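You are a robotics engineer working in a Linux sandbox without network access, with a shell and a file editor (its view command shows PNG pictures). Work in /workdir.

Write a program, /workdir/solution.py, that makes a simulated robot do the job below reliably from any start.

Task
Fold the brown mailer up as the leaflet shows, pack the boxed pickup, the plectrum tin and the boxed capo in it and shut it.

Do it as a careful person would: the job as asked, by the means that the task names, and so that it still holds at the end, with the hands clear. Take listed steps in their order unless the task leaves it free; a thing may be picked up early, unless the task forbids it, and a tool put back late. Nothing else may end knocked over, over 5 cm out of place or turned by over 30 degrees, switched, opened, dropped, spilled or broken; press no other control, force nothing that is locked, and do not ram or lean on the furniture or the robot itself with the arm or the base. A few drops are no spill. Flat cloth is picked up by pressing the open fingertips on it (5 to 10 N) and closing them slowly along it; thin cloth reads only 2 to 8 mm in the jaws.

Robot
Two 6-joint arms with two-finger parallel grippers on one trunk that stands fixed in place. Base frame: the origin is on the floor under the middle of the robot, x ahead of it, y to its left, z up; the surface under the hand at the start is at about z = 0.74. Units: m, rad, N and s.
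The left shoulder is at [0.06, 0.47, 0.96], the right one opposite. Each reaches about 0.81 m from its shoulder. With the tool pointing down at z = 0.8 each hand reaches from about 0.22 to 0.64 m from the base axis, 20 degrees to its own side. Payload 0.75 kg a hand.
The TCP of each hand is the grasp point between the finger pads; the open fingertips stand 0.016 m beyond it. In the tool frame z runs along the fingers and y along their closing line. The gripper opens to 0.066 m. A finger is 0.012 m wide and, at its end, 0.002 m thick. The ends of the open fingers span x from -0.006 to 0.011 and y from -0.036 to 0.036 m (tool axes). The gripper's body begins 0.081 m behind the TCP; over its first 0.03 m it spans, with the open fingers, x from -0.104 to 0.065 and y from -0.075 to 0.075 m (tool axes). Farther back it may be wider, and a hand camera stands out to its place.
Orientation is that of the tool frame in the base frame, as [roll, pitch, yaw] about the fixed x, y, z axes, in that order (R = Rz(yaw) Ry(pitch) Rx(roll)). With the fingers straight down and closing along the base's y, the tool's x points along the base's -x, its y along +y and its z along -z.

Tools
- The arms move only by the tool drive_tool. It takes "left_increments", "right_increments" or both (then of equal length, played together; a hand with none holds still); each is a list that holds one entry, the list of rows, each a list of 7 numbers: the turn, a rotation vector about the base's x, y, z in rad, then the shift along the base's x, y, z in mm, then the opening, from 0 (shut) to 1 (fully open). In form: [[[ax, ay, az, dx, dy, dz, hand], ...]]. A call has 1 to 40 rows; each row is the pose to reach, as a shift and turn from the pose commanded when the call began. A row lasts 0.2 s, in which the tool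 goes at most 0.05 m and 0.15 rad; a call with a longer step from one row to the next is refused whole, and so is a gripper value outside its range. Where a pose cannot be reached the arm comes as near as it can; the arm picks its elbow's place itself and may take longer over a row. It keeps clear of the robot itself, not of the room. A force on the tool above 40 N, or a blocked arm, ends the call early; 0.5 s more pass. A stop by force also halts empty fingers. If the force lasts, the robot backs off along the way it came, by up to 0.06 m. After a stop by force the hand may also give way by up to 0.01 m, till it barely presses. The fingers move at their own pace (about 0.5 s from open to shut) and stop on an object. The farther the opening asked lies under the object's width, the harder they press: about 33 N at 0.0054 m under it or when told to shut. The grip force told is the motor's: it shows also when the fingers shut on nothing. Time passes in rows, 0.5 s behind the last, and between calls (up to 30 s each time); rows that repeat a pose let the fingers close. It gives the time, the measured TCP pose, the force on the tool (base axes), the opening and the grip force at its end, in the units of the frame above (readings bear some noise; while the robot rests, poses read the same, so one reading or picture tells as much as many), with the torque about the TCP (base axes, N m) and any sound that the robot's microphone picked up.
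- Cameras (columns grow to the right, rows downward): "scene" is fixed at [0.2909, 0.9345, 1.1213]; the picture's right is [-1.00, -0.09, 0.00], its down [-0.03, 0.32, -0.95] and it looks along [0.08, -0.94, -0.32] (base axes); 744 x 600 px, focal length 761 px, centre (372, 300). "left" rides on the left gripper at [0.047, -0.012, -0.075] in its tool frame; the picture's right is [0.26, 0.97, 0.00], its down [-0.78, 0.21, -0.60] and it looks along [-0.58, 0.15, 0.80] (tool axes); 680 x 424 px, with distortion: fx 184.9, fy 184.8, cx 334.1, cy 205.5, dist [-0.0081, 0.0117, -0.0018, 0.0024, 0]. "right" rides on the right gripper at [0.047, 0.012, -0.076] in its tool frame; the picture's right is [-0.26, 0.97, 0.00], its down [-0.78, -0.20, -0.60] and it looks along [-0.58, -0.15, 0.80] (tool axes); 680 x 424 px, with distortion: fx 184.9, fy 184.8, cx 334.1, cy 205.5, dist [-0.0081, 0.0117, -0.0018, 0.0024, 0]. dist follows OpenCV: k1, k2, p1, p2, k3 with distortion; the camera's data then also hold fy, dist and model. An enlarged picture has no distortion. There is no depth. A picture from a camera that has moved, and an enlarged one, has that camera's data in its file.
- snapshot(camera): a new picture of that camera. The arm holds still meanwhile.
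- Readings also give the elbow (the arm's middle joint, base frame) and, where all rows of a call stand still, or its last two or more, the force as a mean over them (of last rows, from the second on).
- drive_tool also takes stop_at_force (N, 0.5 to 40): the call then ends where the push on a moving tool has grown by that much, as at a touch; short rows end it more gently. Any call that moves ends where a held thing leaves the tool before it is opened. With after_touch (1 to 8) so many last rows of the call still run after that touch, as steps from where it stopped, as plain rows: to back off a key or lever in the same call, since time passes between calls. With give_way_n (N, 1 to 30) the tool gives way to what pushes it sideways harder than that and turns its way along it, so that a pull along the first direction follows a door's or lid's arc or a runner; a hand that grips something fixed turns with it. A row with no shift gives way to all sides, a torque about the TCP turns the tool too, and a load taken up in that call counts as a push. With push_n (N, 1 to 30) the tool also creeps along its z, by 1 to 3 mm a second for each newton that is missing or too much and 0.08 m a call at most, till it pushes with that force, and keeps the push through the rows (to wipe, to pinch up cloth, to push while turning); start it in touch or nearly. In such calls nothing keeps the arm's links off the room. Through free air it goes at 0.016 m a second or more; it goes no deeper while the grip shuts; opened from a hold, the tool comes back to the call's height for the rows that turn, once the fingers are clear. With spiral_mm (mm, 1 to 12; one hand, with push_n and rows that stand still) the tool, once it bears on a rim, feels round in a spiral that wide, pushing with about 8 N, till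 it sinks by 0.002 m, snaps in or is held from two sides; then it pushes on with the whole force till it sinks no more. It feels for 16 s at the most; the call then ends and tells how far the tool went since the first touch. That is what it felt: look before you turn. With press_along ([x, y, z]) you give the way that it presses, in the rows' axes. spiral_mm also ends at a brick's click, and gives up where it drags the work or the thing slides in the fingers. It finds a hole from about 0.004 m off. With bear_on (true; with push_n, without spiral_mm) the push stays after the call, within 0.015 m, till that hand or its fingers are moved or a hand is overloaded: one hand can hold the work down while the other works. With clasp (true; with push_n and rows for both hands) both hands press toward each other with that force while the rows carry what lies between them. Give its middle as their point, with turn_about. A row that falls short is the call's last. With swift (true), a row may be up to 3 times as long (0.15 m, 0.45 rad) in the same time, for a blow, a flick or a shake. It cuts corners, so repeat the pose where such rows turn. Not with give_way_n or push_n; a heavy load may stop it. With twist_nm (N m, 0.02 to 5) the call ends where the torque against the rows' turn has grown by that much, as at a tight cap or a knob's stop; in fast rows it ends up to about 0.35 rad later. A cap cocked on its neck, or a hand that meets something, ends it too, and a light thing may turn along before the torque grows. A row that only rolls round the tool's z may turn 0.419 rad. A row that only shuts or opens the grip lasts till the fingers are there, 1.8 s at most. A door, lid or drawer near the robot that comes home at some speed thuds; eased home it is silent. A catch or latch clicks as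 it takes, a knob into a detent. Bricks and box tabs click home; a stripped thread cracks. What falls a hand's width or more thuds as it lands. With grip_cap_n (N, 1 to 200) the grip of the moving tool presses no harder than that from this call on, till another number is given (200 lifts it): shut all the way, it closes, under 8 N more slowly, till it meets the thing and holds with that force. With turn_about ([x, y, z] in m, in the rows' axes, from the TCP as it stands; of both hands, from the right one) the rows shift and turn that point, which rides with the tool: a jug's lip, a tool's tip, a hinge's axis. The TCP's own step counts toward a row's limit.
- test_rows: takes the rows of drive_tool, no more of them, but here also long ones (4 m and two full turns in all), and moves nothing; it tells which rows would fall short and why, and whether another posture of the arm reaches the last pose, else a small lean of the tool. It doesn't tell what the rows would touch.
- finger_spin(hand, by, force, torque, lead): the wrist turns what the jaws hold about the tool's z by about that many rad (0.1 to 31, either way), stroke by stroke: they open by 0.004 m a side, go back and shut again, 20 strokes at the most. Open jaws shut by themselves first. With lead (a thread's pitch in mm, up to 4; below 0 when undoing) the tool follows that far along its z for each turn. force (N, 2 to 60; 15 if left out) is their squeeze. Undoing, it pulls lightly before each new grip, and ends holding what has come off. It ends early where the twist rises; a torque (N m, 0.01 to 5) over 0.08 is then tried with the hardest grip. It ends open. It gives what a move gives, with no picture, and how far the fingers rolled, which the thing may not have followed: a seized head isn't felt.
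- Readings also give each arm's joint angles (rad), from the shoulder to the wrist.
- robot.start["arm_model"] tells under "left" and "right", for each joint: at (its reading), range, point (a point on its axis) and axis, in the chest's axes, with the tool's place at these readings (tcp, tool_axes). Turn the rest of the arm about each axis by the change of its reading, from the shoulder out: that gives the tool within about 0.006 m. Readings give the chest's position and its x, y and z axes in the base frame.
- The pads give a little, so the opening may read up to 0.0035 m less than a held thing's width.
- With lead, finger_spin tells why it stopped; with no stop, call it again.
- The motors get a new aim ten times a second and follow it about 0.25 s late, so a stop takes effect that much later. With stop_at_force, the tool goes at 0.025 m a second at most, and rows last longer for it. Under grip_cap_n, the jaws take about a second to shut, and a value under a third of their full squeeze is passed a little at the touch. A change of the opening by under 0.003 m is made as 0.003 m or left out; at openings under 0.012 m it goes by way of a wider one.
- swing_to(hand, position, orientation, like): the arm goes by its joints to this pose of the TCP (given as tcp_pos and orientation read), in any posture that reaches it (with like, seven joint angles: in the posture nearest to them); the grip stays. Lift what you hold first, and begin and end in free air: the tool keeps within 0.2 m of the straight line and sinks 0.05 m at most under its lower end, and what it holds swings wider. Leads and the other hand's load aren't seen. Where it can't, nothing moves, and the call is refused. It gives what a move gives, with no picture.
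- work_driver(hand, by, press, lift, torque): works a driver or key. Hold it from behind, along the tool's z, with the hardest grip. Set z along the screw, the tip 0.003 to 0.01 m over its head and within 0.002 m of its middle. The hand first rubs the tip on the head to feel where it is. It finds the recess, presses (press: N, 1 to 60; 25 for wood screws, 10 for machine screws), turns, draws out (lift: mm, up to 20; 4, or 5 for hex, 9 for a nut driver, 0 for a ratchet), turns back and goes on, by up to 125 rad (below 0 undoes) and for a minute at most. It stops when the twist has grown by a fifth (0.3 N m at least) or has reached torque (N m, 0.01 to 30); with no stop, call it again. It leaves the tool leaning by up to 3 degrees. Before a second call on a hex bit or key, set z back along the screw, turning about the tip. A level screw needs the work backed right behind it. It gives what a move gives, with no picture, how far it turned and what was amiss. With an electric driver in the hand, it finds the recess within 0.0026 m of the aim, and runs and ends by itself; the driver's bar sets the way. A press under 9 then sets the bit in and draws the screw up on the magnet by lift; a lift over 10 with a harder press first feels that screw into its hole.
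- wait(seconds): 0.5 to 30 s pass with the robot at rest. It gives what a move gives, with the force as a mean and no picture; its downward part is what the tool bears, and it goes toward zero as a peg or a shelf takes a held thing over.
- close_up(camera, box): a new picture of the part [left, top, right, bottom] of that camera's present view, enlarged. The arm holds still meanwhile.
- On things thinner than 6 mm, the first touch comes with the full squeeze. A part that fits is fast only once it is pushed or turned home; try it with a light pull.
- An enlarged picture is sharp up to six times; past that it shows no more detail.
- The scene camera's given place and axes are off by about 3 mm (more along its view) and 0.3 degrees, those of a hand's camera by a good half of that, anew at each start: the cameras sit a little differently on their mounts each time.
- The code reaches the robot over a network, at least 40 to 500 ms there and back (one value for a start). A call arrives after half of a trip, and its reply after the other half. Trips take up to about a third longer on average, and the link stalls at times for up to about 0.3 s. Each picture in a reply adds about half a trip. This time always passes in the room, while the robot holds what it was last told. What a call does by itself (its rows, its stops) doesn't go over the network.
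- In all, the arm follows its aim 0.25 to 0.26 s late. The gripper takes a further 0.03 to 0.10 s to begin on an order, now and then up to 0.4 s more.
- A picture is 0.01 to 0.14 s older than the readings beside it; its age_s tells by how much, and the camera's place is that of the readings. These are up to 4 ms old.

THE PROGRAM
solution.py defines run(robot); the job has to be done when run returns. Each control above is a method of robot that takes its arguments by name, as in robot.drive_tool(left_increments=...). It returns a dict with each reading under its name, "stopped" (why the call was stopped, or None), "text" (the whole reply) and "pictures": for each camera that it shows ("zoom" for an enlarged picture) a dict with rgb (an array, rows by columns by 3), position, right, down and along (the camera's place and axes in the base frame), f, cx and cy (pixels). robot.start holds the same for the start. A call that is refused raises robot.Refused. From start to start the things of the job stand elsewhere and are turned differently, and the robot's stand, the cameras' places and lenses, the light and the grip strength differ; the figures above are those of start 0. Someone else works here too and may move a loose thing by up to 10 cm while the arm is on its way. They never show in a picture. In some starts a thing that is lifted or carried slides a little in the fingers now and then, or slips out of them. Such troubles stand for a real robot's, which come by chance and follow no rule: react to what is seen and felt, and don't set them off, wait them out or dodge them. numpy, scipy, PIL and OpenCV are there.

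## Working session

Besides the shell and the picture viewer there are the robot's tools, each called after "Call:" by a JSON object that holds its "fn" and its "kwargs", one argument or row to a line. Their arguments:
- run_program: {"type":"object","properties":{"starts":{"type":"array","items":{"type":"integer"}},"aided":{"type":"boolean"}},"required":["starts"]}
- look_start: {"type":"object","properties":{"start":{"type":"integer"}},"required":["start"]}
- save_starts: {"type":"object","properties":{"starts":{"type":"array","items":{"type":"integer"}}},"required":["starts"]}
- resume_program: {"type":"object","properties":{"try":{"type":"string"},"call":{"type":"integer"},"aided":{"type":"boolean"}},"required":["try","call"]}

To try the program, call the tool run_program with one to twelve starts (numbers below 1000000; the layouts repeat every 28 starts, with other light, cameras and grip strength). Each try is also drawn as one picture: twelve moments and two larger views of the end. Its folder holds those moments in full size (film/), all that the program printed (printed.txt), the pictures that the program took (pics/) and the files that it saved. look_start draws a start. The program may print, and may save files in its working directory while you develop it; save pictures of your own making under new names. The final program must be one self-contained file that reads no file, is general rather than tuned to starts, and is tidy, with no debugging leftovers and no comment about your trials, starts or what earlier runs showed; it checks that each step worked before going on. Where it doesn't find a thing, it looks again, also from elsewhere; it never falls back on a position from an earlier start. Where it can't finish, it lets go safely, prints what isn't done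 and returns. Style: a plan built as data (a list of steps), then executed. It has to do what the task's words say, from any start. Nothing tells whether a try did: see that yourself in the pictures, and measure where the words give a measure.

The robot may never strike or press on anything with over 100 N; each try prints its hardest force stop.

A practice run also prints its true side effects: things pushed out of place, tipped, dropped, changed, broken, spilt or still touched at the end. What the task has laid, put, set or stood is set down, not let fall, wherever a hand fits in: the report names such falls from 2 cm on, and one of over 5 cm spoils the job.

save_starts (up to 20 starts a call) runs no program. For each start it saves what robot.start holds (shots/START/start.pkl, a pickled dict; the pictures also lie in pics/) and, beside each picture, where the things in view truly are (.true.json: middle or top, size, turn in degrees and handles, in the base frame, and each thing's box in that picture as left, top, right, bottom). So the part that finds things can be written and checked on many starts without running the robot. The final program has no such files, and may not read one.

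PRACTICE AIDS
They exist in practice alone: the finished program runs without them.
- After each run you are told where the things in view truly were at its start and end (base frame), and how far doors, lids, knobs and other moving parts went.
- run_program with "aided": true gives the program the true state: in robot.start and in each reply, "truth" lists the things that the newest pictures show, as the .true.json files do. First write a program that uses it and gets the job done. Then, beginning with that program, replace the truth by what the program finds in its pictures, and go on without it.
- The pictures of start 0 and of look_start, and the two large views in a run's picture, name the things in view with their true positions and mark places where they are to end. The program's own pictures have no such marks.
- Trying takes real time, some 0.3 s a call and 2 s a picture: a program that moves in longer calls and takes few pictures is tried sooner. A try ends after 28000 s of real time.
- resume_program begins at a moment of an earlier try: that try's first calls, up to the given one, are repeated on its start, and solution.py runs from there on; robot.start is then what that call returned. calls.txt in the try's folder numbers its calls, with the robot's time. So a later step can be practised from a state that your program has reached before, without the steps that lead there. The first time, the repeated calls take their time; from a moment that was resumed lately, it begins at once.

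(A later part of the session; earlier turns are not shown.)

```bash
cd /workdir; cat src/h_fold.py dev/x.py dev/x_walls.py dev/hook.py; cat dev/dry.sh dev/build.sh dev/p.sh
```

```text
# ------------------------------------------------------------------ folding

def grip(mailer, panel, u, v, heading, gap=0.0, force=(0, 0, 0), back=0.0):
    """A moment with the jaws about a panel; the hand lies towards a heading on the flat blank."""
    axes = mailer.frames()[0][NAMES.index(panel)]
    z = -axes @ vec(cosd(heading), sind(heading), 0)
    rot = np.stack([np.cross(axes[:, 2], z), axes[:, 2], z], axis=1)
    return Moment(Way(mailer.on(panel, u, v) - z * back, rot, gap, mailer.rot @ vec(*force)), mailer)


def ear_lift(m, wall, side, lean):
    """A fingertip pushes on the edge of an ear that lies flat, and takes it up by friction."""
    s, ear = SIDES[side], f"{side} {wall} ear"
    u = 82 if wall == "back" else -82

    def moment(angle, outside, rise, push, press=0.0):
        turn = about_w(90 * s)
        rot = turn @ about_v(6 - 0.3 * angle) @ attitude(90, lean * s, 0)
        radial, onward = vec(cosd(angle), 0, sind(angle)), vec(-sind(angle), 0, cosd(angle))
        place = 56.4 * radial + vec(outside, 0, rise + 5 * sind(abs(lean)))
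        force = onward * min(angle / 11, 1.3) * (push > 0) - radial * push - UP * press
        return at(m.but({ear: angle}), vec(u, 94.8 * s, 0) + turn @ place, rot, 56.0, 1, turn @ force)

    engage = [moment(0, 5, 25, 0), moment(0, 5, 6, 0), moment(0, 5, 0, 0, 3), moment(0, -1, 0, 8, 3),
              moment(0, -1, 0, 8)]
    lift = [moment(angle, -1 - angle / 15, 0, 8) for angle in (5, 12, 24, 36, 48)]
    return engage + lift + [moment(34, -3, 0, 5), moment(22, -2, 0, 0), moment(22, 9, 0, 0),
                            moment(22, 9, 20, 0)]


def ear_raise(m, wall, side, slant, peak, bends=(45, 35)):
    """Pinch an ear that stands a little off the table, and raise its wall by it."""
    s, ear, out = SIDES[side], f"{side} {wall} ear", 1 if wall == "back" else -1
    heading = np.degrees(np.arctan2(s * cosd(slant), out * sind(slant)))

    def moment(angle, gap=0.0):
        lifting = np.interp(angle, (0, 15, 30, 50), (0, 4, 2.5, 2.5))
        shape = m.but({wall: angle, ear: np.interp(angle, (0, peak), bends)})
        return grip(shape, ear, 106 * out, 120 * s, heading, gap,
                    lifting * vec(-out * sind(angle), 0, cosd(angle)))

    held = moment(m[wall]).way
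    under = held.pos + held.rot[:, 1] * 17
    under[2] -= (under - held.rot[:, 1] * 17)[2] - TABLE - 6 - 5 * abs(held.rot[2, 0])
    outward = m.rot @ vec(0, s, 0)
    approach = [Moment(Way(under + outward * away + UP * rise, held.rot, 34.0), m)
                for away, rise in ((42, 25), (42, 2), (8, 0))]
    return approach + [moment(angle) for angle in np.linspace(m[wall], peak, 5)]


def wing_over(m, side, slant, peak, place):
    """Pinch a wing, draw the blank to a place by it, and fold the back wall far over."""
    s = SIDES[side]

    def moment(shape, angle, lid=0.0, gap=0.0, back=0.0, press=0.0):
        return grip(shape.but({"back": angle, "lid": lid}), side + " wing", 210, 118 * s,
                    s * (90 - slant), gap, (0, 0, -press), back)

    end, start = m.moved(place), m["back"]
    beyond, there = (end.moved(end.point(u, 0, 0)[:2]) for u in (-7, -30))
    return ([moment(m, start, 0, 45, 55), moment(m, start, 0, 45), moment(m, start),
             moment(m, 62), moment(beyond, 62)]
            + [moment(beyond.moved(there.point(0, 0, 0)[:2], share), angle, lid, press=press)
               for share, angle, lid, press in ((0.4, 80, 7, 0), (0.8, 98, 8, 0), (1, 116, 6, 2),
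                                                (1, 134, 3, 3), (1, peak, 0, 4))]
            + [moment(there, peak, 0, JAWS), moment(there, peak, 0, press=2)]
            + [moment(there, angle) for angle in (134, 112, 91)]
            + [moment(end, 91), moment(end, 91, 0, 45), moment(end, 91, 0, 45, 55)])


def wall_press(m, peak, lean, azimuth, closing):
    """Shut fingers press the back wall further over, where it lies nearly flat already."""
    def moment(angle, rise=0.0, press=0.0):
        shape = m.but({"back": angle, "lid": 0.0})
        return at(shape, shape.local(shape.on("back", 131, 15, -3.5)) + UP * rise,
                  attitude(azimuth, lean, closing), force=-UP * press)

    start = m["back"]
    return [moment(start, 45), moment(start, 0, 2), moment(peak, 0, 3.5), moment(start, 0, 2),
            moment(start, 45)]


def ear_in(m, wall, side, peak, azimuths, lean, height, standoff):
    """Shut fingers push an ear round the end of its standing wall, and beyond its place."""
    s, ear, out = SIDES[side], f"{side} {wall} ear", 1 if wall == "back" else -1

    def moment(angle, spare=0.0, reach=44.0, rise=0.0, load=0.0):
        shape = m.but({ear: angle})
        azimuth = s * np.interp(angle, (0, peak), azimuths) + m["yaw"]
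        pos = shape.on(ear, out * (61.5 + height), s * (94.8 + reach), -standoff - spare)
        onward = shape.frames()[0][NAMES.index(ear)][:, 2]
        return Moment(Way(pos + UP * rise, attitude(azimuth, lean, azimuth + 90), 0.0,
                          onward * load), shape)

    start, rest = m[ear] - 6, 0.6 * peak
    return ([moment(start, 8, 85, 25), moment(start, 8, 80), moment(start, 5)]
            + [moment(angle, load=1.3) for angle in np.linspace(start + 15, peak, 7)]
            + [moment(angle, load=0.5) for angle in np.linspace(peak, rest, 4)[1:]]
            + [moment(rest, 14), moment(rest, 40, rise=35)])


def wall_top(m, side, v, slant, press):
    """Pinch the front wall from its top edge, set it upright and press it on the table."""
    s = SIDES[side]

    def moment(angle, gap=0.0, back=0.0, force=0.0):
        return grip(m.but({"front": angle}), "front", -100, v, s * (180 - slant), gap,
                    (0, 0, -force), back)

    return ([moment(m["front"], 45, 62), moment(m["front"], 45), moment(m["front"])]
            + [moment(angle) for angle in np.linspace(m["front"], 90, 3)[1:]]
            + [moment(90, force=press)])


def flap_roll(m, side, u, tilt, spin):
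    """From under a side flap's tip: raise it, roll it over the ears and squeeze its tabs home."""
    s = SIDES[side]
    outer, top, inner = (f"{side} {name}" for name in ("outer", "top", "inner"))

    def moment(angles, reach, lean, gap=0.0, load=0.0, standoff=2.5, rise=0.0):
        shape = m.but(dict(zip((outer, top, inner), angles)))
        if angles[0] > 60:
            shape = shape.but({f"{side} {wall} ear": 90 for wall in ("front", "back")})
        tip = shape.on(inner, u, s * (176.3 + reach), -standoff) + UP * rise
        onward = shape.frames()[0][NAMES.index(inner)][:, 2] @ m.rot
        rot = (about_v(-tilt) @ attitude(90 * s, lean, 90)
               @ about_w(np.interp(angles[0], (30, 90), (spin, 0))))
        return at(shape, m.local(tip), rot, gap, -s, onward * load)

    def astride(height, gap=0.0, press=0.0):
        return at(moment((90, 90, 90), 0, 0).mailer, (u, 94.7 * s, height),
                  about_v(-tilt) @ attitude(0, 0, 90), gap, force=-UP * press)

    flat = (0, 0, 0)
    return [moment(flat, 100, 44, rise=45), moment(flat, 100, 44, rise=19),
            moment(flat, 50, 44, rise=19),
            moment((16, 3, 3), 48, 44, load=0.8), moment((30, 6, 6), 48, 44, load=1),
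            moment((45, 6, 6), 48, 40, load=1), moment((60, 6, 6), 48, 36, load=1),
            moment((75, 6, 6), 48, 31, load=1),
            moment((90, 6, 6), 48, 26, load=1.2), moment((91, 25, 13), 46, 12, 30, 2.5),
            moment((91, 50, 13), 44, 4, 66, 2.8), moment((91, 77, 13), 43, 0, 66, 3),
            moment((91, 90, 30), 42, 0, 66, 2.5), moment((91, 90, 52), 41, 0, 44, 2),
            moment((91, 90, 68), 39, 0, 30, 1), astride(41, press=-4), astride(42, press=-6),
            astride(40, 26), astride(13, 26), astride(13), astride(13, 26), astride(90, 26)]


def seat_tabs(job, name, low):
    """Squeeze a rolled wall near its foot, and press on its top; tells whether it clicked."""
    arm, rig = job.arms[name], job.rig
    rig.follow(name, [low._replace(gap=26.0), low], 30, rest=3)
    middle = arm.tip()[0]
    top = low._replace(pos=vec(*middle[:2], TABLE + 74))
    above = top._replace(pos=top.pos + UP * 14)
    rig.follow(name, [low._replace(pos=middle, gap=26.0), above._replace(gap=26.0), above], 45)
    rig.trim(name)
    rig.follow(name, [top, top._replace(force=-UP * 9)], 25, rest=2)
    rig.follow(name, [top, above, above._replace(gap=26.0)])


def release(job, name, gap=36.0, back=50.0):
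    """Open the jaws, and draw the hand back along its fingers."""
    way = job.arms[name].way._replace(force=np.zeros(3))
    opened = way._replace(gap=gap)
    job.rig.follow(name, [way, opened, opened._replace(pos=way.pos - way.rot[:, 2] * back)], rest=0)
RESUME = ('055_start2',75)
def front_ears(m,side):
    s=SIDES[side]
    return [ear_in(m,'front',side,135,(az,az),lean,40,10) for lean in (12,25) for az in (90,135,180,45)]
def flaps(m,side): return [flap_roll(m,side,u,t,sp) for u,t in ((-5,5),(-10,10)) for sp in (0,180,-180)]
def hold_wall(job,name,*tasks):
    s=SIDES[name]
    c=best_hold(job,name,[wall_top(job.mailer,name,v*s,sl,8) for v in (30,50,65) for sl in (25,35,45,15)],tasks)
    get_ready(job,c); carry_on(job,name,c.stroke[1:3],40)
    release(job,OTHER[name]); job.park(OTHER[name]); carry_on(job,name,c.stroke[3:])
def shift(job,name,d,force):
    w=job.arms[name].way; job.rig.follow(name,[w._replace(pos=w.pos+d,force=force)],40)
def do_flap(job,side):
    h=OTHER[side]
    c=best_choice(job,side,flaps(job.mailer,side)); get_ready(job,c); carry_on(job,side,c.stroke[1:2])
    shift(job,h,0*UP,0*UP); shift(job,h,52*UP,0*UP)
    job.rig.follow(side,[c.stroke[2].way])
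    shift(job,h,-52*UP,0*UP); shift(job,h,0*UP,-8*UP); cp(job,'under')
    carry_on(job,side,c.stroke[3:13],40); zoom(job,'over'); carry_on(job,side,c.stroke[13:17],25,rest=2); zoom(job,'squeezed'); carry_on(job,side,c.stroke[17:18])
    seat_tabs(job,side,c.stroke[19].way); zoom(job,'done'); job.park(side)
def experiment(job):
    a=job.arms['right']
    st=min(choices(job,'right',[wing_over(job.mailer,'right',20,150,(400,100,0))],enough=99),key=lambda c:np.abs(c.stroke[2].way.rot-a.way.rot).sum()).stroke
    carry_on(job,'right',st[3:10])
    c=best_choice(job,'left',[wall_press(job.mailer,161,l,az,cl) for l in (15,30) for az in (90,135) for cl in (0,90)]); get_ready(job,c)
    carry_on(job,'left',c.stroke[1:2],40); zoom(job,'contact'); carry_on(job,'right',st[10:11]); carry_on(job,'left',c.stroke[2:3],30); zoom(job,'deep')
    job.robot.wait(seconds=30); zoom(job,'held'); carry_on(job,'left',c.stroke[3:4],30); carry_on(job,'right',st[11:12]); carry_on(job,'left',c.stroke[4:]); job.park('left')
    carry_on(job,'right',st[12:]); job.park('right'); zoom(job,'free'); sync(job); cp(job,'back wall')
    job.mailer=job.mailer.but({'left back ear':-25,'right back ear':-25})
    for side in SIDES:
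        s=SIDES[side]
        ears=[ear_in(job.mailer,'back',side,135,az,lean,h,6) for lean,h in ((50,12),(56,18)) for az in ((100,120),(85,120),(115,125),(115,135),(100,135))]
        take_hold(job,OTHER[side],[(-25,-20*s),(-25,-50*s)],15,ears)
        rest=go(job,side,ears,50,upto=10); job.robot.wait(seconds=30); carry_on(job,side,rest); job.park(side); let_go(job,OTHER[side]); job.park(OTHER[side]); zoom(job,'ear'); sync(job); cp(job,'ear')
    lifts=[ear_lift(job.mailer,'front','left',l) for l in (0,10,-10)]
    raises=lambda m:[ear_raise(m,'front','left',sl,65,(45,b)) for sl in (20,30,10) for b in (35,25)]
    take_hold(job,'right',[(-45,0),(-45,-30),(-45,20)],15,lifts,raises(lifts[0][-1].mailer))
    rest=go(job,'left',lifts,40,upto=4)
    carry_on(job,'left',rest[:1],40); carry_on(job,'left',rest[1:6],25); carry_on(job,'left',rest[6:],40); zoom(job,'ear'); sync(job)
    if job.mailer['left front ear']<12: return
    go(job,'left',raises(job.mailer),40); zoom(job,'raised')
    let_go(job,'right')
    up=job.mailer.but({'front':90,'left front ear':20})
    hold_wall(job,'right',front_ears(up,'left')); job.mailer=up; zoom(job,'held'); cp(job,'front held')
    for side in SIDES:
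        rest=go(job,side,front_ears(job.mailer,side),50,upto=10); job.robot.wait(seconds=30); carry_on(job,side,rest); zoom(job,'ear')
        if side=='left': hold_wall(job,'left',front_ears(job.mailer,'right'),flaps(job.mailer,'right')); zoom(job,'swapped')
        cp(job,'front ear')
    do_flap(job,'right'); cp(job,'flap')
    hold_wall(job,'right',flaps(job.mailer,'left')); do_flap(job,'left'); release(job,'right'); job.park('right'); zoom(job,'box'); cp(job,'box')
RESUME = ('044_start2',54)
def experiment(job):
    lifts=[ear_lift(job.mailer,'back','left',l) for l in (0,10,-10)]
    raises=lambda m:[ear_raise(m,'back','left',sl,80,(45,b)) for sl in (25,32,18) for b in (20,30)]
    take_hold(job,'right',[(40,0),(40,-30),(25,-30)],15,lifts,raises(lifts[0][-1].mailer))
    rest=go(job,'left',lifts,40,upto=4)
    carry_on(job,'left',rest[:1],40); carry_on(job,'left',rest[1:6],25); carry_on(job,'left',rest[6:],40); zoom(job,'ear'); sync(job)
    if job.mailer['left back ear']<12: return
    go(job,'left',raises(job.mailer),40); zoom(job,'raised')
    let_go(job,'right')
    rest=go(job,'right',[wing_over(job.mailer,'right',sl,155,(400,100,a)) for a in (0,6) for sl in (20,30,10)],40,upto=3); zoom(job,'wing')
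    release(job,'left'); job.park('left'); cp(job,'wing')
    watch(job,'right',rest[:8],50,'scene',2); job.robot.wait(seconds=30); zoom(job,'held')
    carry_on(job,'right',rest[8:13]); zoom(job,'back'); carry_on(job,'right',rest[13:]); zoom(job,'free'); job.park('right'); sync(job); cp(job,'back wall')
    for side in SIDES:
        s=SIDES[side]
        ears=[ear_in(job.mailer,'back',side,135,az,lean,h,6) for lean,h in ((50,12),(56,18)) for az in ((100,120),(85,120),(115,125),(115,135),(100,135))]
        take_hold(job,OTHER[side],[(-25,-20*s),(-25,-50*s)],15,ears)
        rest=go(job,side,ears,50,upto=10); job.robot.wait(seconds=30); carry_on(job,side,rest); zoom(job,'ear'); job.park(side); let_go(job,OTHER[side]); job.park(OTHER[side]); sync(job); cp(job,'ear')
    lifts=[ear_lift(job.mailer,'front','left',l) for l in (0,10,-10)]
    raises=lambda m:[ear_raise(m,'front','left',sl,65,(45,b)) for sl in (20,30,10) for b in (35,25)]
    take_hold(job,'right',[(-45,0),(-45,-30),(-45,20)],15,lifts,raises(lifts[0][-1].mailer))
    rest=go(job,'left',lifts,40,upto=4)
    carry_on(job,'left',rest[:1],40); carry_on(job,'left',rest[1:6],25); carry_on(job,'left',rest[6:],40); zoom(job,'ear'); sync(job)
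    if job.mailer['left front ear']<12: return
    go(job,'left',raises(job.mailer),40); zoom(job,'raised'); cp(job,'front raised')
    let_go(job,'right')
    rest=go(job,'right',[wall_top(job.mailer,'right',v,sl,8) for v in (-30,-50) for sl in (25,35,15)],40,upto=3); zoom(job,'top')
    release(job,'left'); job.park('left'); carry_on(job,'right',rest); zoom(job,'upright'); cp(job,'front held')
import pickle, os, time, traceback
np.set_printoptions(precision=1, suppress=True, linewidth=200)
SHORT = {"front wall": "front", "back wall": "back", "lid": "lid", "tuck flap": "tuck"}
for _s in SIDES:
    SHORT.update({_s + " inner wall": _s + " inner", _s + " wall top": _s + " top", _s + " outer wall": _s + " outer",
                  _s + " front ear": _s + " front ear", _s + " back ear": _s + " back ear", _s + " lid wing": _s + " wing"})
def abbr(k): return ''.join(w[0] for w in k.split()).upper() if ' ' in k else k
def mstr(m): return ' '.join('%s=%.0f' % (abbr(k), v) for k, v in m.items() if abs(v) >= 1.5)
class Proxy:
    def __init__(s, robot, n=0):
        s.r = robot; s.n = n; s.start = robot.start; s.Refused = robot.Refused; s.true = {}; s.items = {}; s.fresh = set(); s.t = 0; s.note(robot.start)
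    def note(s, r):
        s.t = r.get('time_s', s.t)
        for t in r.get('truth') or []:
            n = t['name']
            if n == 'brown mailer':
                s.true.update(x=t['centre'][0] * 1000, y=t['centre'][1] * 1000, yaw=(t['yaw'] + 270) % 360 - 180, z=t['centre'][2] * 1000 - 741, tilt=t['tilt']); s.fresh |= {'x', 'y', 'yaw', 'z', 'tilt'}
            elif 'now' in t:
                k = SHORT.get(n[13:], n); s.true[k] = t['now']; s.fresh.add(k)
            else: s.items[n] = t
    def __getattr__(s, k):
        f = getattr(s.r, k)
        def g(**kw):
            s.n += 1; r = f(**kw); s.fresh = set(); s.note(r)
            if r.get('stopped'): print('  STOP', s.n, r['stopped'])
            if r.get('heard'): print('  HEARD', s.n, r['heard'])
            return r
        return g
def cp(job, label):
    d = dict(arms={n: {k: (tuple(v) if k == 'way' else v) for k, v in a.__dict__.items()} for n, a in job.arms.items()},
             mailer=job.mailer and dict(job.mailer), things={k: tuple(v) for k, v in job.things.items()}, true=job.robot.true, items=job.robot.items, pics=job.pics0,
             extra={k: v for k, v in job.__dict__.items() if k not in ('robot', 'rig', 'arms', 'cameras', 'mailer', 'things', 'pics0')})
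    pickle.dump(d, open('cp_%d.pkl' % job.robot.n, 'wb')); print('== CP', job.robot.n, label, 't=%.0f' % job.robot.t)
def begin(robot):
    if not RESUME:
        job = Job(Proxy(robot)); job.pics0 = {k: v for k, v in robot.start.items() if k != 'truth'}; return job
    d = pickle.load(open('/workdir/runs/%s/cp_%d.pkl' % RESUME, 'rb'))
    p = Proxy(robot, RESUME[1]); p.start = d['pics']; p.true = d['true']; p.items = d['items']; job = Job(p); job.pics0 = d['pics']
    for n, a in job.arms.items(): a.__dict__.update({k: v for k, v in d['arms'][n].items() if k != 'limits'}); a.way = Way(*a.way)
    job.mailer = d['mailer'] and Mailer(d['mailer']); job.things = {k: Block(*v) for k, v in d['things'].items()}; job.__dict__.update(d['extra'])
    return job
def zoom(job, tag='', uvw=(0, 0, 50), size=420, adopt=False):
    p = job.pics0['pictures']['scene']; d = job.mailer.point(*uvw) / 1000 - p['position']; z = d @ p['along']
    x = p['f'] * (d @ p['right']) / z + p['cx']; y = p['f'] * (d @ p['down']) / z + p['cy']; h = min(size / 2000 * p['f'] / z, 299)
    x = np.clip(x, h * 1.24, 744 - h * 1.24); y = np.clip(y, h, 600 - h)
    job.robot.close_up(camera='scene', box=[int(x - h * 1.24), int(y - h), int(x + h * 1.24), int(y + h)])
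    print(' ', job.robot.n, tag, 'T:', mstr({k: v for k, v in job.robot.true.items() if k in job.robot.fresh}))
    if adopt: adopt_truth(job)
def adopt_truth(job):
    job.mailer = job.mailer.but({k: v for k, v in job.robot.true.items() if k in job.mailer and k not in PLACE})
def tips(job, name):
    a = job.arms[name]; p, r = a.tip(); M = job.mailer
    print('   ', name, 'tip', M.local(p), 'aim', M.local(a.way.pos), 'gap %.1f' % a.gap, 'F', np.array(job.rig.reply[name + '_contact_force']) @ M.rot)
def run(robot):
    job = begin(robot)
    try: experiment(job)
    except Exception: print(traceback.format_exc()[-900:])
    if HIDE: print(' ' * 1800)
HIDE = False
def W(job, uvw, az, lean, closing=None, gap=0., force=(0, 0, 0), finger=0):
    M = job.mailer; R = M.rot @ attitude(az, lean, az if closing is None else closing)
    low = -np.sign(R[2, 1]) if finger else 0
    return Way(M.point(*uvw) - R[:, 1] * low * finger * gap / 2, R, gap, M.rot @ vec(*force))
def goto(job, name, way):
    q = job.arms[name].solve(way)
    if q is None: raise Failed('unreach %s' % job.mailer.local(way.pos))
    job.travel(name, q, way.gap); job.rig.trim(name)
def ftip(job, name):
    a = job.arms[name]; p, r = a.tip(); M = job.mailer; low = -np.sign(r[2, 1])
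    print('   ', name, 'finger', M.local(p + r[:, 1] * low * a.gap / 2), 'err', (p - a.way.pos) @ M.rot, 'gap %.1f' % a.gap, 'F', np.array(job.rig.reply[name + '_contact_force']) @ M.rot)
def hz(job, name, tag='', box=(200, 90, 470, 260)):
    job.robot.close_up(camera=name, box=list(box))
    print(' ', job.robot.n, tag, 'T:', mstr({k: v for k, v in job.robot.true.items() if k in job.robot.fresh}))
def sync(job):
    "adopt truth incl. place, keeping the calibration's own offset"
    t = job.robot.true
    if not hasattr(job, 'gauge'): job.gauge = {k: job.mailer[k] - t[k] for k in PLACE}
    adopt_truth(job); job.mailer = job.mailer.but({k: t[k] + job.gauge[k] for k in PLACE})
def watch(job, name, moments, speed=50, cam=None, every=1):
    for i in range(0, len(moments), every):
        carry_on(job, name, moments[i:i + every], speed)
        a = job.arms[name]; print('    err', (a.tip()[0] - a.way.pos) @ job.mailer.rot, 'gap %.0f' % a.gap, end='')
        if cam == 'scene': zoom(job, '%d' % (i + every - 1))
        else:
            job.robot.snapshot(camera=cam or name); print(' ', job.robot.n, i + every - 1, 'T:', mstr({k: v for k, v in job.robot.true.items() if k in job.robot.fresh}))
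def explain(job, name, stroke, bent=1, rolls=(0,1)):
    arm, other = job.arms[name], job.arms[OTHER[name]]
    for roll in [(np.eye(3), HALF_ROLL)[i] for i in rolls]:
        print(' roll')
        for way, mailer in stroke:
            q = arm.solve(way._replace(rot=way.rot @ roll), bent)
            if q is None: print('   unreach', mailer.local(way.pos)); continue
            sp = balls(arm, q, way.gap); a = from_blocks(sp, stack(FURNITURE[1:] + list(job.things.values()))); b = from_blocks(sp, stack(FURNITURE[:1] + panel_blocks(mailer)))
            print('  ', mailer.local(way.pos).round(), np.round(q, 2).tolist(), 'around %.0f #%d card %.0f #%d' % (a.min(), a.argmin(), b[18:].min(), b[18:].argmin() + 18), 'other %.0f' % from_balls(sp, balls(other, other.goal, other.way.gap)).min())
def offline(run, call):
    global RESUME
    RESUME = (run, call)
    class R: start = {}; Refused = Exception
    return begin(R)
def desc(job, c):
    w, m = c.stroke[min(2, len(c.stroke) - 1)]; z = -w.rot[:, 2] @ m.rot; y = w.rot[:, 1] @ m.rot; x = w.rot[:, 0] @ m.rot
    return '%s %.0f at %s lean %.0f az %.0f close %.0f cam %s q345 %s' % (c.name, c.score, m.local(w.pos).round(), np.degrees(np.arccos(z[2])), np.degrees(np.arctan2(z[1], z[0])), np.degrees(np.arctan2(y[1], y[0])), x.round(1), c.start[3:].round(1))
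def T(job,*keys): return ' '.join('%s=%.1f'%(abbr(k),job.robot.true[k]) for k in keys)
def go(job, name, strokes, speed=50, upto=None, every=None, cam='scene'):
    c=best_choice(job,name,strokes); get_ready(job,c)
    if every: watch(job,name,c.stroke[1:upto],speed,cam,every)
    else: carry_on(job,name,c.stroke[1:upto],speed)
    return c.stroke[upto:]
def things(job):
    for k,n in (('order board','board'),('boxed pickup','pickup'),('plectrum tin','tin'),('boxed capo','capo')):
        t=job.robot.items.get(k)
        if t: job.things[n]=Block(rot_z(np.radians(t['yaw'])),np.array(t['centre'])*1000,np.array(t['size'])*500)
def sc(job,name,st,others=None): return ' '.join('%.0f%s'%(x.score,'+-'[int(x.start[4]<0)]) for x in choices(job,name,[st],others,ample=30,enough=99)) or '.'
DRY = False
def dry():
    "run the experiment without physics"
    global DRY, zoom, sync, cp, hz, watch
    DRY = True; job = offline(*RESUME); t = [0]
    def play(stations, rest=1, **o):
        t[0] += .2 * (max(len(job.arms[n].commands(p)) for n, p in stations.items()) + rest) + .8
        for n in stations: job.arms[n].joints = job.arms[n].goal
    def swing(n, q): a = job.arms[n]; a.joints = a.goal = q; a.way = Way(*a.tip(q), a.way.gap); a.sent = a.chain(q)[:2]
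    job.rig.play = play; job.rig.swing = swing; job.robot.wait = job.robot.snapshot = lambda **k: None
    zoom = sync = hz = lambda *a, **k: None
    cp = lambda job, label: print('== %s t=%.0f %s' % (label, t[0], mstr(job.mailer)))
    watch = lambda job, name, moments, speed=50, *a: carry_on(job, name, moments, speed)
    c0 = time.time()
    try: experiment(job)
    except Exception: print(traceback.format_exc()[-700:])
    print('cpu %.0f s, robot %.0f s' % (time.time() - c0, t[0])); return job
_best = best_choice
def best_choice(job, name, strokes, *w):
    c = _best(job, name, strokes, *w); print('  *' if len(w) == 1 else ' ', desc(job, c)); return c
_route = Room.route
def _r(self, start, goal, *a):
    r = _route(self, start, goal, *a)
    if DRY and len(r) > 1: print('     via', self.arm.name, [q.round(1).tolist() for q in r[:-1]])
    return r
Room.route = _r
_hold = best_hold
def best_hold(job, *a):
    c = _hold(job, *a); print(' H', desc(job, c)); return c
def look(job,name,target,dist,az,lean,box=None,size=60):
    "aim the hand camera at a point"
    best=None; room=job.room(name); cam=job.cameras[name]
    for k in range(4000):
        rot=job.mailer.rot@attitude(job.random.uniform(0,360),job.random.uniform(0,60),job.random.uniform(0,360))
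        d=job.mailer.rot@-attitude(az,lean,0 if abs(sind(az))>.5 else 90)[:,2]; eye=target+d*dist
        q=job.arms[name].solve(Way(eye+rot@(TIP-cam.mount[0]),rot))
        if q is None or q[4]<.3: continue
        v=cam.imagined(q); px=v.project(target[None])[0]; sc_=np.linalg.norm(px-(334,110))
        if (target-eye)@v.pose()[1][:,2]>0 and (best is None or sc_<best[0]) and room.clearance(q,JAWS)>8: best=(sc_,q,px)
    job.travel(name,best[1],rest=3); x,y=best[2]
    if not DRY: job.robot.close_up(camera=name,box=[int(x-size*1.6),int(max(y-size,0)),int(x+size*1.6),int(y+size)]); print(job.robot.n,mstr(job.robot.true))
    print(best[0])
#!/bin/sh
cd /workdir; sh dev/build.sh dev/hook.py dev/x.py && cd dev && python3 -c "import sol; sol.dry()"
#!/bin/sh
# build.sh [experiment files...] : concatenate src + extras into solution.py
cd /workdir
python3 - "$@" <<'P'
import sys,glob
parts=[open(f).read().rstrip('\n') for f in sorted(glob.glob('src/*.py'))+sys.argv[1:]]
s='\n\n\n'.join(p.lstrip('\n') for p in parts)+'\n'
open('solution.py','w').write(s); open('dev/sol.py','w').write(s)
compile(s,'solution.py','exec')
P
#!/bin/sh
# last run's printed
cd /workdir/runs; for d in $(ls -d $(ls | tail -1 | cut -c1-3)_*); do echo "#### $d"; grep -v '^ *$' $d/printed.txt | cut -c1-${1:-200}; done
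```

```bash
cd /workdir; cat src/c_vision.py; cat dev/x_box.py
```

```text
# ------------------------------------------------------------------ seeing the mailer

# What the open fingers hide in the left hand's picture; the right one's is its mirror image.
FINGER_OUTLINES = (
    [(-20, 105), (80, 130), (281, 131), (277, 170), (172, 350), (136, 371), (95, 430), (-20, 430)],
    [(396, 163), (546, 232), (700, 252), (700, 430), (458, 430), (419, 366), (381, 190)])


def chart_blank():
    """A map of the flat blank in millimetres, and samples along all its edges and creases."""
    chart, samples = np.full((480, 520), -1, np.int16), []
    for index, panel in enumerate(PANELS.values()):
        cv2.fillPoly(chart, [np.int32((panel.outline + CHART_ORIGIN)[:, ::-1].round())], index)
        for a, b in zip(panel.outline, np.roll(panel.outline, -1, axis=0)):
            count, along = int(np.linalg.norm(b - a) / 4), unit(b - a)
            samples += [(index, *(a + (b - a) * (k + 0.5) / count), 0, along[1], -along[0], 0)
                        for k in range(count)]
    samples = np.array(samples)
    return chart, samples[:, 0].astype(int), samples[:, 1:4], samples[:, 4:]


CHART_ORIGIN = vec(150, 260)
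CHART, EDGE_PANELS, EDGE_POINTS, EDGE_OUTWARD = chart_blank()


def dots(a, b):
    return np.sum(a * b, axis=-1)


def units(v):
    return v / (np.linalg.norm(v, axis=-1, keepdims=True) + 1e-9)


def carry(frames, panels, points):
    return np.einsum("nij,nj->ni", frames[0][panels], points) + frames[1][panels]


def cast(frames, eye, rays):
    """For each ray, the first panel that it meets (or -1), and after how many of its lengths."""
    origins = np.einsum("pji,pj->pi", frames[0], eye - frames[1])[:, None]
    rays = rays @ frames[0]
    reach = -origins[..., 2] / np.where(np.abs(rays[..., 2]) < 1e-9, 1e-9, rays[..., 2])
    cells = origins[..., :2] + reach[..., None] * rays[..., :2] + CHART_ORIGIN + 0.5
    cells = np.clip(cells, 0, np.array(CHART.shape) - 1).astype(int)
    hit = (CHART[cells[..., 0], cells[..., 1]] == np.arange(len(NAMES))[:, None]) & (reach > 0)
    reach = np.where(hit, reach, np.inf)
    return np.where(hit.any(axis=0), reach.argmin(axis=0), -1), reach.min(axis=0)


class View:
    """A picture from a hand's camera."""

    def __init__(self, picture, arm):
        self.arm, self.joints = arm, arm.joints
        pos, rot = arm.chain(arm.joints)[:2]
        axes = np.stack([picture[key] for key in ("right", "down", "along")], axis=1)
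        self.mount = ((np.array(picture["position"]) * 1000 - pos) @ rot, rot.T @ axes)
        self.focus = vec(picture["f"], picture["fy"])
        self.centre = vec(picture["cx"], picture["cy"]) - 0.5
        self.lens = picture["dist"]
        self.rgb = cv2.GaussianBlur(picture["rgb"].astype(np.float32), (0, 0), 0.8)
        self.light = self.rgb.sum(axis=2) + 10
        self.tint = (self.rgb[..., 0] - self.rgb[..., 2]) / self.light
        free = np.pad(np.ones((self.light.shape[0] - 4, self.light.shape[1] - 4), np.float32), 2)
        for outline in map(np.array, FINGER_OUTLINES):
            if arm.name == "right":
                outline[:, 0] = 668 - outline[:, 0]
            cv2.fillPoly(free, [np.int32(outline)], 0)
        self.free, self.usable = free, free * (self.light > 85)

    def imagined(self, q):
        """The same camera with the arm in another posture."""
        view = copy.copy(self)
        view.joints, view.usable = q, self.free
        return view

    def pose(self):
        pos, rot = self.arm.chain(self.joints + self.arm.offset)[:2]
        return pos + rot @ (self.mount[0] + self.arm.camera_shift), rot @ self.mount[1]

    def project(self, points):
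        eye, axes = self.pose()
        local = (points - eye) @ axes
        flat = np.clip(local[..., :2] / np.maximum(local[..., 2:], 1e-3), -3, 3)
        x, y, r2 = flat[..., 0], flat[..., 1], dots(flat, flat)
        k1, k2, p1, p2, k3 = self.lens
        gain = 1 + r2 * (k1 + r2 * (k2 + r2 * k3)) + 2 * (p1 * y + p2 * x)
        return (flat * gain[..., None] + r2[..., None] * vec(p2, p1)) * self.focus + self.centre

    def sample(self, image, pixels):
        """Values of one of this view's images at an array (rows, columns, 2) of pixels."""
        return cv2.remap(image, pixels.astype(np.float32), None, cv2.INTER_LINEAR)

    def edges(self, mailer):
        """Edges of the mailer that this view should show, and which of them are its outline."""
        frames, eye = mailer.frames(), self.pose()[0]
        sight = carry(frames, EDGE_PANELS, EDGE_POINTS) - eye
        seen = self.sample(self.usable, self.project(eye + sight)[None])[0] > 0.99
        seen[0] |= not seen.any()
        panels, points, sight = EDGE_PANELS[seen], EDGE_POINTS[seen], sight[seen]
        normal = frames[0][panels, :, 2]
        outward = np.einsum("nij,nj->ni", frames[0][panels], EDGE_OUTWARD[seen])
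        along = np.cross(normal, outward)
        across = units(np.cross(along, sight))
        across *= np.sign(dots(across, outward))[:, None]
        facing = -np.sign(dots(sight, normal))
        points[:, 2] = facing * CARD / 2 * (facing * dots(normal, across) > 0)
        distance = np.linalg.norm(sight, axis=1)
        (own, reach), (near, _), (far, far_reach) = (
            cast(frames, eye, sight + across * (distance * pixels / self.focus[0])[:, None])
            for pixels in (-1.5, 2.5, 6))
        shown = (own == panels) | ((own < 0) & (np.abs(dots(units(sight), normal)) < 0.3))
        outline = (near < 0) & (far < 0)
        contrast = (far >= 0) & (near >= 0) & (
            (np.abs(dots(frames[0][far, :, 2], normal)) < 0.85) | ((far_reach - 1) * distance > 25))
        keep = shown & (outline | contrast)
        pixels = self.project(eye + sight[keep])
        tangent = units(self.project(eye + (sight + along)[keep]) - pixels)
        normals = tangent[:, ::-1] * vec(1, -1)
        normals *= np.sign(dots(self.project(eye + (sight + across)[keep]) - pixels, normals))[:, None]
        return panels[keep], points[keep], normals, outline[keep]

    def matches(self, mailer, radius):
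        """For each such edge, the strongest one in the picture within radius pixels of it."""
        panels, points, normals, outline = self.edges(mailer)
        if not len(panels):
            return Matches(panels, points, normals, normals, np.zeros(0), np.zeros(0), outline)
        pixels = self.project(carry(mailer.frames(), panels, points))
        steps = np.arange(-radius - 1.5, radius + 1.6, 0.5)
        lines = pixels[:, None] + normals[:, None] * steps[:, None]
        tint, light, usable = (self.sample(image, lines)
                               for image in (self.tint, self.light, self.usable))
        strength = np.where(outline[:, None], (tint[:, :-6] - tint[:, 6:]) / 0.05,
                            np.abs(np.log((light[:, :-6] + 1) / (light[:, 6:] + 1))) / 0.1)
        strength *= (usable[:, :-6] > 0.99) & (usable[:, 6:] > 0.99) & (tint[:, :-6] > 0.12)
        best = (np.sqrt(np.maximum(strength, 0)) * (1 - 0.3 * (steps[3:-3] / radius) ** 2)).argmax(1)
        miss = steps[3:-3][best]
        found = (strength[np.arange(len(best)), best] > 1) & (np.abs(miss) < radius)
        return Matches(panels, points, normals, pixels + normals * miss[:, None], miss,
                       found * np.where(outline, 1.0, 0.6), outline)


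OFFSET_SPREAD = [0.02, 0.015, 0.02, 0.05, 0.03, 0.03]
Matches = namedtuple("Matches", "panels points normals targets miss weights outline")


def fit(views, mailer, spreads, radii=(14, 10, 7, 5, 3, 3), arms=()):
    """Move the named values of the mailer, and the arms' calibration, till its edges fit."""
    def apply(x):
        for arm, offset in zip(arms, x[len(spreads):].reshape(-1, 6)):
            arm.offset = offset
        return mailer.but(dict(zip(spreads, x)))

    def misses(x):
        frames = apply(x).frames()
        return np.concatenate([dots(view.project(carry(frames, m.panels, m.points)) - m.targets,
                                    m.normals) for view, m in zip(views, matches)])

    expected = np.concatenate([[mailer[key] for key in spreads], np.zeros(6 * len(arms))])
    scale = np.concatenate([list(spreads.values())] + [OFFSET_SPREAD] * len(arms))
    x = np.concatenate([expected[:len(spreads)]] + [arm.offset for arm in arms])
    for radius in radii:
        matches = [view.matches(apply(x), radius) for view in views]
        trust = np.concatenate([m.weights for m in matches])
        miss = misses(x)
        slopes = np.stack([(misses(x + step) - miss) * 1e3 for step in np.diag(scale) / 1e3], axis=1)
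        width, step = max(radius / 5, 0.7), np.zeros(len(x))
        for _ in range(8):
            weights = trust / (width ** 2 + (miss + slopes @ step) ** 2) / 8
            step = -np.linalg.solve(slopes.T * weights @ slopes + np.eye(len(x)),
                                    slopes.T @ (weights * miss) + (x - expected) / scale)
        x = x + step * scale
    return apply(x)


def agreement(views, mailer, names=NAMES, within=2.0):
    """How many outline samples of some panels lie on an edge, and how many are in view."""
    good = total = 0
    for view in views:
        m = view.matches(mailer, 4)
        chosen = m.outline & np.isin(m.panels, [NAMES.index(name) for name in names])
        good += np.sum(chosen & (m.weights > 0) & (np.abs(m.miss) <= within))
        total += np.sum(chosen)
    return good, total


TABLE_GRID = np.stack(np.meshgrid(np.arange(-100, 900, 4.0), np.arange(-400, 760, 4.0), [TABLE],
                                  indexing="ij"), axis=-1)[:, :, 0]


def find_blank(views):
    """The place of the flat blank on the table, roughly, and the share of it that was seen."""
    on_table = (TABLE_GRID[..., 0] > 185) & (TABLE_GRID[..., 0] < 700)
    evidence = np.zeros(on_table.shape, np.float32)
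    for view in views:
        pixels = view.project(TABLE_GRID)
        tint = view.sample(view.tint, pixels)
        usable = on_table & (view.sample(view.usable, pixels) > 0.99)
        plain = tint[usable & (tint > 0) & (tint < 0.32)]
        if len(plain) > 200:
            split = cv2.threshold(np.uint8(plain * 750), 0, 1, cv2.THRESH_OTSU)[0] / 750
            evidence += usable * np.clip((tint - np.clip(split, 0.1, 0.21)) / 0.04, -1, 1)
    evidence, best = np.clip(evidence, -1, 1), (0.0, None)
    cells = np.stack(np.mgrid[-85:86, -85:86], axis=-1) * 4.0
    for yaw in range(-180, 180, 4):
        local = cells @ rot_z(np.radians(yaw))[:2, :2] + CHART_ORIGIN
        shape = cv2.remap(np.float32(CHART >= 0), np.float32(local[..., ::-1]), None,
                          cv2.INTER_NEAREST)
        pattern = 2 * shape - cv2.dilate(shape, np.ones((15, 15), np.uint8))
        scores = cv2.filter2D(evidence, -1, pattern, borderType=cv2.BORDER_CONSTANT) / shape.sum()
        cell = np.unravel_index(scores.argmax(), scores.shape)
        if scores[cell] > best[0]:
            best = (scores[cell], flat_mailer(*TABLE_GRID[cell][:2], float(yaw)))
    return best


def camera_shift(views):
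    """How far a camera sits from its nominal place on the hand, told by the fingertips in view."""
    view = views[-1]
    light = np.percentile([other.light for other in views], 75, axis=0).astype(np.float32)
    pos, rot = view.arm.chain(view.joints + view.arm.offset)[:2]
    corners = np.array([(12.2, 37.5, 2), (8.8, 33, 16), (-1.2, 33, 16), (-4, 33, 2)])
    points, ahead, inside = [], [], []
    for mirror in (vec(1, 1, 1), vec(1, -1, 1)):
        for a, b in zip(corners * mirror, corners[1:] * mirror):
            for t in np.linspace(0.2, 0.8, 8):
                points.append(a + t * (b - a))
                ahead.append(points[-1] + unit(b - a))
                inside.append(vec(4, 35, 2) * mirror)

    def project(local, shift):
        return view.project(pos + (local + shift) @ rot.T)

    shift = np.zeros(3)
    for radius in (12, 8, 4, 3, 3):
        pixels = project(np.array(points), shift)
        normals = units(project(np.array(ahead), shift) - pixels)[:, ::-1] * vec(1, -1)
        normals *= np.sign(dots(pixels - project(np.array(inside), shift), normals))[:, None]
        steps = np.linspace(-radius, radius, 61)
        profile = view.sample(light, pixels[:, None] + normals[:, None] * steps[:, None])
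        dark, bright = profile.min(axis=1, keepdims=True), profile.max(axis=1, keepdims=True)
        level = np.clip((profile - dark) / (bright - dark + 1) * 2 - 0.5, 0, 1)
        miss = radius * (1 - 2 * level.mean(axis=1))
        weights = (bright[:, 0] > 1.6 * dark[:, 0]) * 1.0
        slopes = np.stack([dots(project(np.array(points), shift + step) - pixels, normals)
                           for step in np.eye(3)], axis=1)
        shift = shift + np.linalg.solve(slopes.T * weights @ slopes + np.eye(3) * 0.3,
                                        slopes.T @ (weights * miss))
    return view.arm.camera_shift - shift
RESUME = ('055_start2',87)
def front_ears(m,side):
    s=SIDES[side]
    return [ear_in(m,'front',side,135,(az,az),lean,40,10) for lean in (12,25) for az in (90,135,180,45)]
def flaps(m,side): return [flap_roll(m,side,u,t) for u,t in ((-5,5),(-5,12),(-15,5),(-15,12))]
def hold_wall(job,name,*tasks):
    s=SIDES[name]
    c=best_hold(job,name,[wall_top(job.mailer,name,v*s,sl,8) for v in (30,50,65) for sl in (25,35,45,15)],tasks)
    get_ready(job,c); carry_on(job,name,c.stroke[1:3],40)
    release(job,OTHER[name]); job.park(OTHER[name]); carry_on(job,name,c.stroke[3:])
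def shift(job,name,d,force):
    w=job.arms[name].way; job.rig.follow(name,[w._replace(pos=w.pos+d,force=force)],40)
def do_flap(job,side):
    h=OTHER[side]
    c=best_choice(job,side,flaps(job.mailer,side)); get_ready(job,c); carry_on(job,side,c.stroke[1:2])
    shift(job,h,0*UP,0*UP); shift(job,h,52*UP,0*UP); zoom(job,'lifted')
    job.rig.follow(side,[c.stroke[2].way]); zoom(job,'under')
    shift(job,h,-52*UP,0*UP); shift(job,h,0*UP,-8*UP); zoom(job,'lowered'); cp(job,'under')
    watch(job,side,c.stroke[3:15],40,'scene',2); carry_on(job,side,c.stroke[15:]); zoom(job,'done'); job.park(side)
def experiment(job):
    for side in SIDES:
        s=SIDES[side]
        ears=[ear_in(job.mailer,'back',side,135,az,lean,h,6) for lean,h in ((50,12),(56,18)) for az in ((100,120),(85,120),(115,125),(115,135),(100,135))]
        take_hold(job,OTHER[side],[(-25,-20*s),(-25,-50*s)],15,ears)
        rest=go(job,side,ears,50,upto=10); job.robot.wait(seconds=30); carry_on(job,side,rest); job.park(side); let_go(job,OTHER[side]); job.park(OTHER[side]); zoom(job,'ear'); sync(job); cp(job,'ear')
    lifts=[ear_lift(job.mailer,'front','left',l) for l in (0,10,-10)]
    raises=lambda m:[ear_raise(m,'front','left',sl,65,(45,b)) for sl in (20,30,10) for b in (35,25)]
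    take_hold(job,'right',[(-45,0),(-45,-30),(-45,20)],15,lifts,raises(lifts[0][-1].mailer))
    rest=go(job,'left',lifts,40,upto=4)
    carry_on(job,'left',rest[:1],40); carry_on(job,'left',rest[1:6],25); carry_on(job,'left',rest[6:],40); zoom(job,'ear'); sync(job)
    if job.mailer['left front ear']<12: return
    go(job,'left',raises(job.mailer),40); zoom(job,'raised')
    let_go(job,'right')
    up=job.mailer.but({'front':90,'left front ear':20})
    hold_wall(job,'right',front_ears(up,'left')); job.mailer=up; zoom(job,'held'); cp(job,'front held')
    for side in SIDES:
        rest=go(job,side,front_ears(job.mailer,side),50,upto=10); zoom(job,'peak'); job.robot.wait(seconds=30); carry_on(job,side,rest); zoom(job,'ear')
        if side=='left': hold_wall(job,'left',front_ears(job.mailer,'right'),flaps(job.mailer,'right')); zoom(job,'swapped')
        cp(job,'front ear')
    do_flap(job,'right'); cp(job,'flap')
    hold_wall(job,'right',flaps(job.mailer,'left')); do_flap(job,'left'); release(job,'right'); job.park('right'); zoom(job,'box'); cp(job,'box')
```

```bash
cd /workdir; ls runs | tail -8; ls runs/061_start2 runs/061_start2/pics runs/061_start2/film; ls start0/pics shots/2 shots/2/* | head -40
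```

```text
054_start2
055_start2
056_start2
057_start2
058_start2
059_start2
060_start2
061_start2
runs/061_start2:
calls.txt
cp_230.pkl
film
film.png
pics
printed.txt
solution.py

runs/061_start2/film:
00_663s.png
01_663s.png
02_663s.png
03_699s.png
04_699s.png
05_699s.png
06_699s.png
07_699s.png
08_699s.png
09_699s.png
10_699s.png
11_699s.png

runs/061_start2/pics:
254_left.json
254_left.png
256_left.json
256_left.png
258_left.json
258_left.png
260_left.json
260_left.png
262_left.json
262_left.png
264_left.json
264_left.png
266_left.json
266_left.png
268_left.json
268_left.png
272_left.json
272_left.png
274_left.json
274_left.png
276_left.json
276_left.png
278_left.json
278_left.png
282_left.json
282_left.png
shots/2/start.pkl

shots/2:
pics
start.pkl

shots/2/pics:
000_left.json
000_left.png
000_left.true.json
000_right.json
000_right.png
000_right.true.json
000_scene.json
000_scene.png
000_scene.true.json

start0/pics:
000_left.json
000_left.png
000_right.json
000_right.png
000_scene.json
000_scene.png
```

View /workdir/start0/pics/000_scene.png

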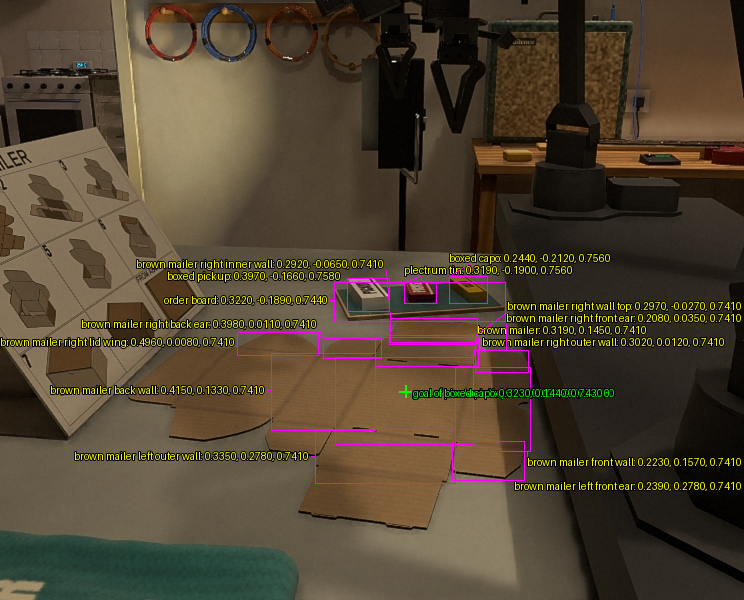

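```bash
cd /workdir; sh dev/dry.sh | grep -v via | cut -c1-170
```

```text
  left 15 at [-3. 15. 27.] lean 15 az 90 close -0 cam [ 0.   1.  -0.3] q345 [-0.3  0.8  1. ]
== back wall t=57 back=91 LBE=20 x=400 y=100
 H right 7 at [-25. -20.   5.] lean 30 az -120 close 150 cam [-0.4 -0.8 -0.5] q345 [ 0.   0.5 -0. ]
  left 7 at [ 93. 127.  20.] lean 56 az 100 close 10 cam [-0.1  0.6 -0.8] q345 [-1.4  1.   2.3]
== ear t=118 back=91 LBE=81 RBE=-25 x=400 y=100
 H left 7 at [-25.  20.   5.] lean 30 az 107 close 17 cam [-0.3  0.8 -0.5] q345 [-1.   0.3  1.4]
  right 7 at [  93. -127.   20.] lean 56 az -100 close 170 cam [-0.1 -0.6 -0.8] q345 [ 1.5  0.7 -2.1]
== ear t=178 back=91 LBE=81 RBE=81 x=400 y=100
 H right 10 at [-45. -30.   5.] lean 30 az -144 close -54 cam [0.7 0.5 0.5] q345 [-0.5  0.6 -2.3]
  left 11 at [-82. 128.   3.] lean 6 az 90 close 90 cam [-1.  0.  0.] q345 [-0.2  0.6 -0.6]
  left 13 at [-106.  109.   19.] lean 48 az 117 close 90 cam [-0.9 -0.2 -0.2] q345 [-2.5  0.7  1.8]
 H right 8 at [-78. -65.  36.] lean 50 az -113 close 0 cam [-0.3  0.7  0.6] q345 [ 2.8  0.3 -0.3]
== front held t=268 front=90 back=91 LFE=20 LBE=81 RBE=81 x=400 y=100
  left 14 at [-65. 141.  41.] lean 12 az 180 close -90 cam [ 1.  -0.   0.2] q345 [0.2 0.5 2.3]
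 H left 7 at [-62.  30.  40.] lean 25 az 90 close 180 cam [-0.  -0.9  0.4] q345 [-0.7  0.6 -1.8]
== front ear t=324 front=90 back=91 LFE=81 LBE=81 RBE=81 x=400 y=100
  right 7 at [ -81. -137.   41.] lean 25 az -135 close 135 cam [-0.6 -0.6 -0.4] q345 [-0.3  0.4  0.5]
== front ear t=348 front=90 back=91 LFE=81 LBE=81 RFE=81 RBE=81 x=400 y=100
  right 7 at [  -5. -226.   18.] lean 44 az -95 close 95 cam [-1.  -0.  -0.1] q345 [ 1.4  0.7 -0.9]
== under t=381 front=90 back=91 LFE=81 LBE=81 RFE=81 RBE=81 x=400 y=100
== flap t=434 front=90 back=91 LFE=81 LBE=81 RFE=90 RBE=90 RO=90 RT=90 RI=90 x=400 y=100
dir/dev/sol.py", line 1433, in experiment
    hold_wall(job,'right',flaps(job.mailer,'left')); do_flap(job,'left'); release(job,'right'); job.park('right'); zoom(job,'box'); cp(job,'box')
    ~~~~~~~~~^^^^^^^^^^^^^^^^^^^^^^^^^^^^^^^^^^^^^^
  File "/workdir/dev/sol.py", line 1391, in hold_wall
    c=best_hold(job,name,[wall_top(job.mailer,name,v*s,sl,8) for v in (30,50,65) for sl in (25,35,45,15)],tasks)
  File "/workdir/dev/sol.py", line 1368, in best_hold
    c = _hold(job, *a); print(' H', desc(job, c)); return c
  File "/workdir/dev/sol.py", line 980, in best_hold
    raise Failed(f"no room for the {name} hand to hold the mailer")
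sol.Failed: no room for the right hand to hold the mailer

cpu 6 s, robot 434 s
```

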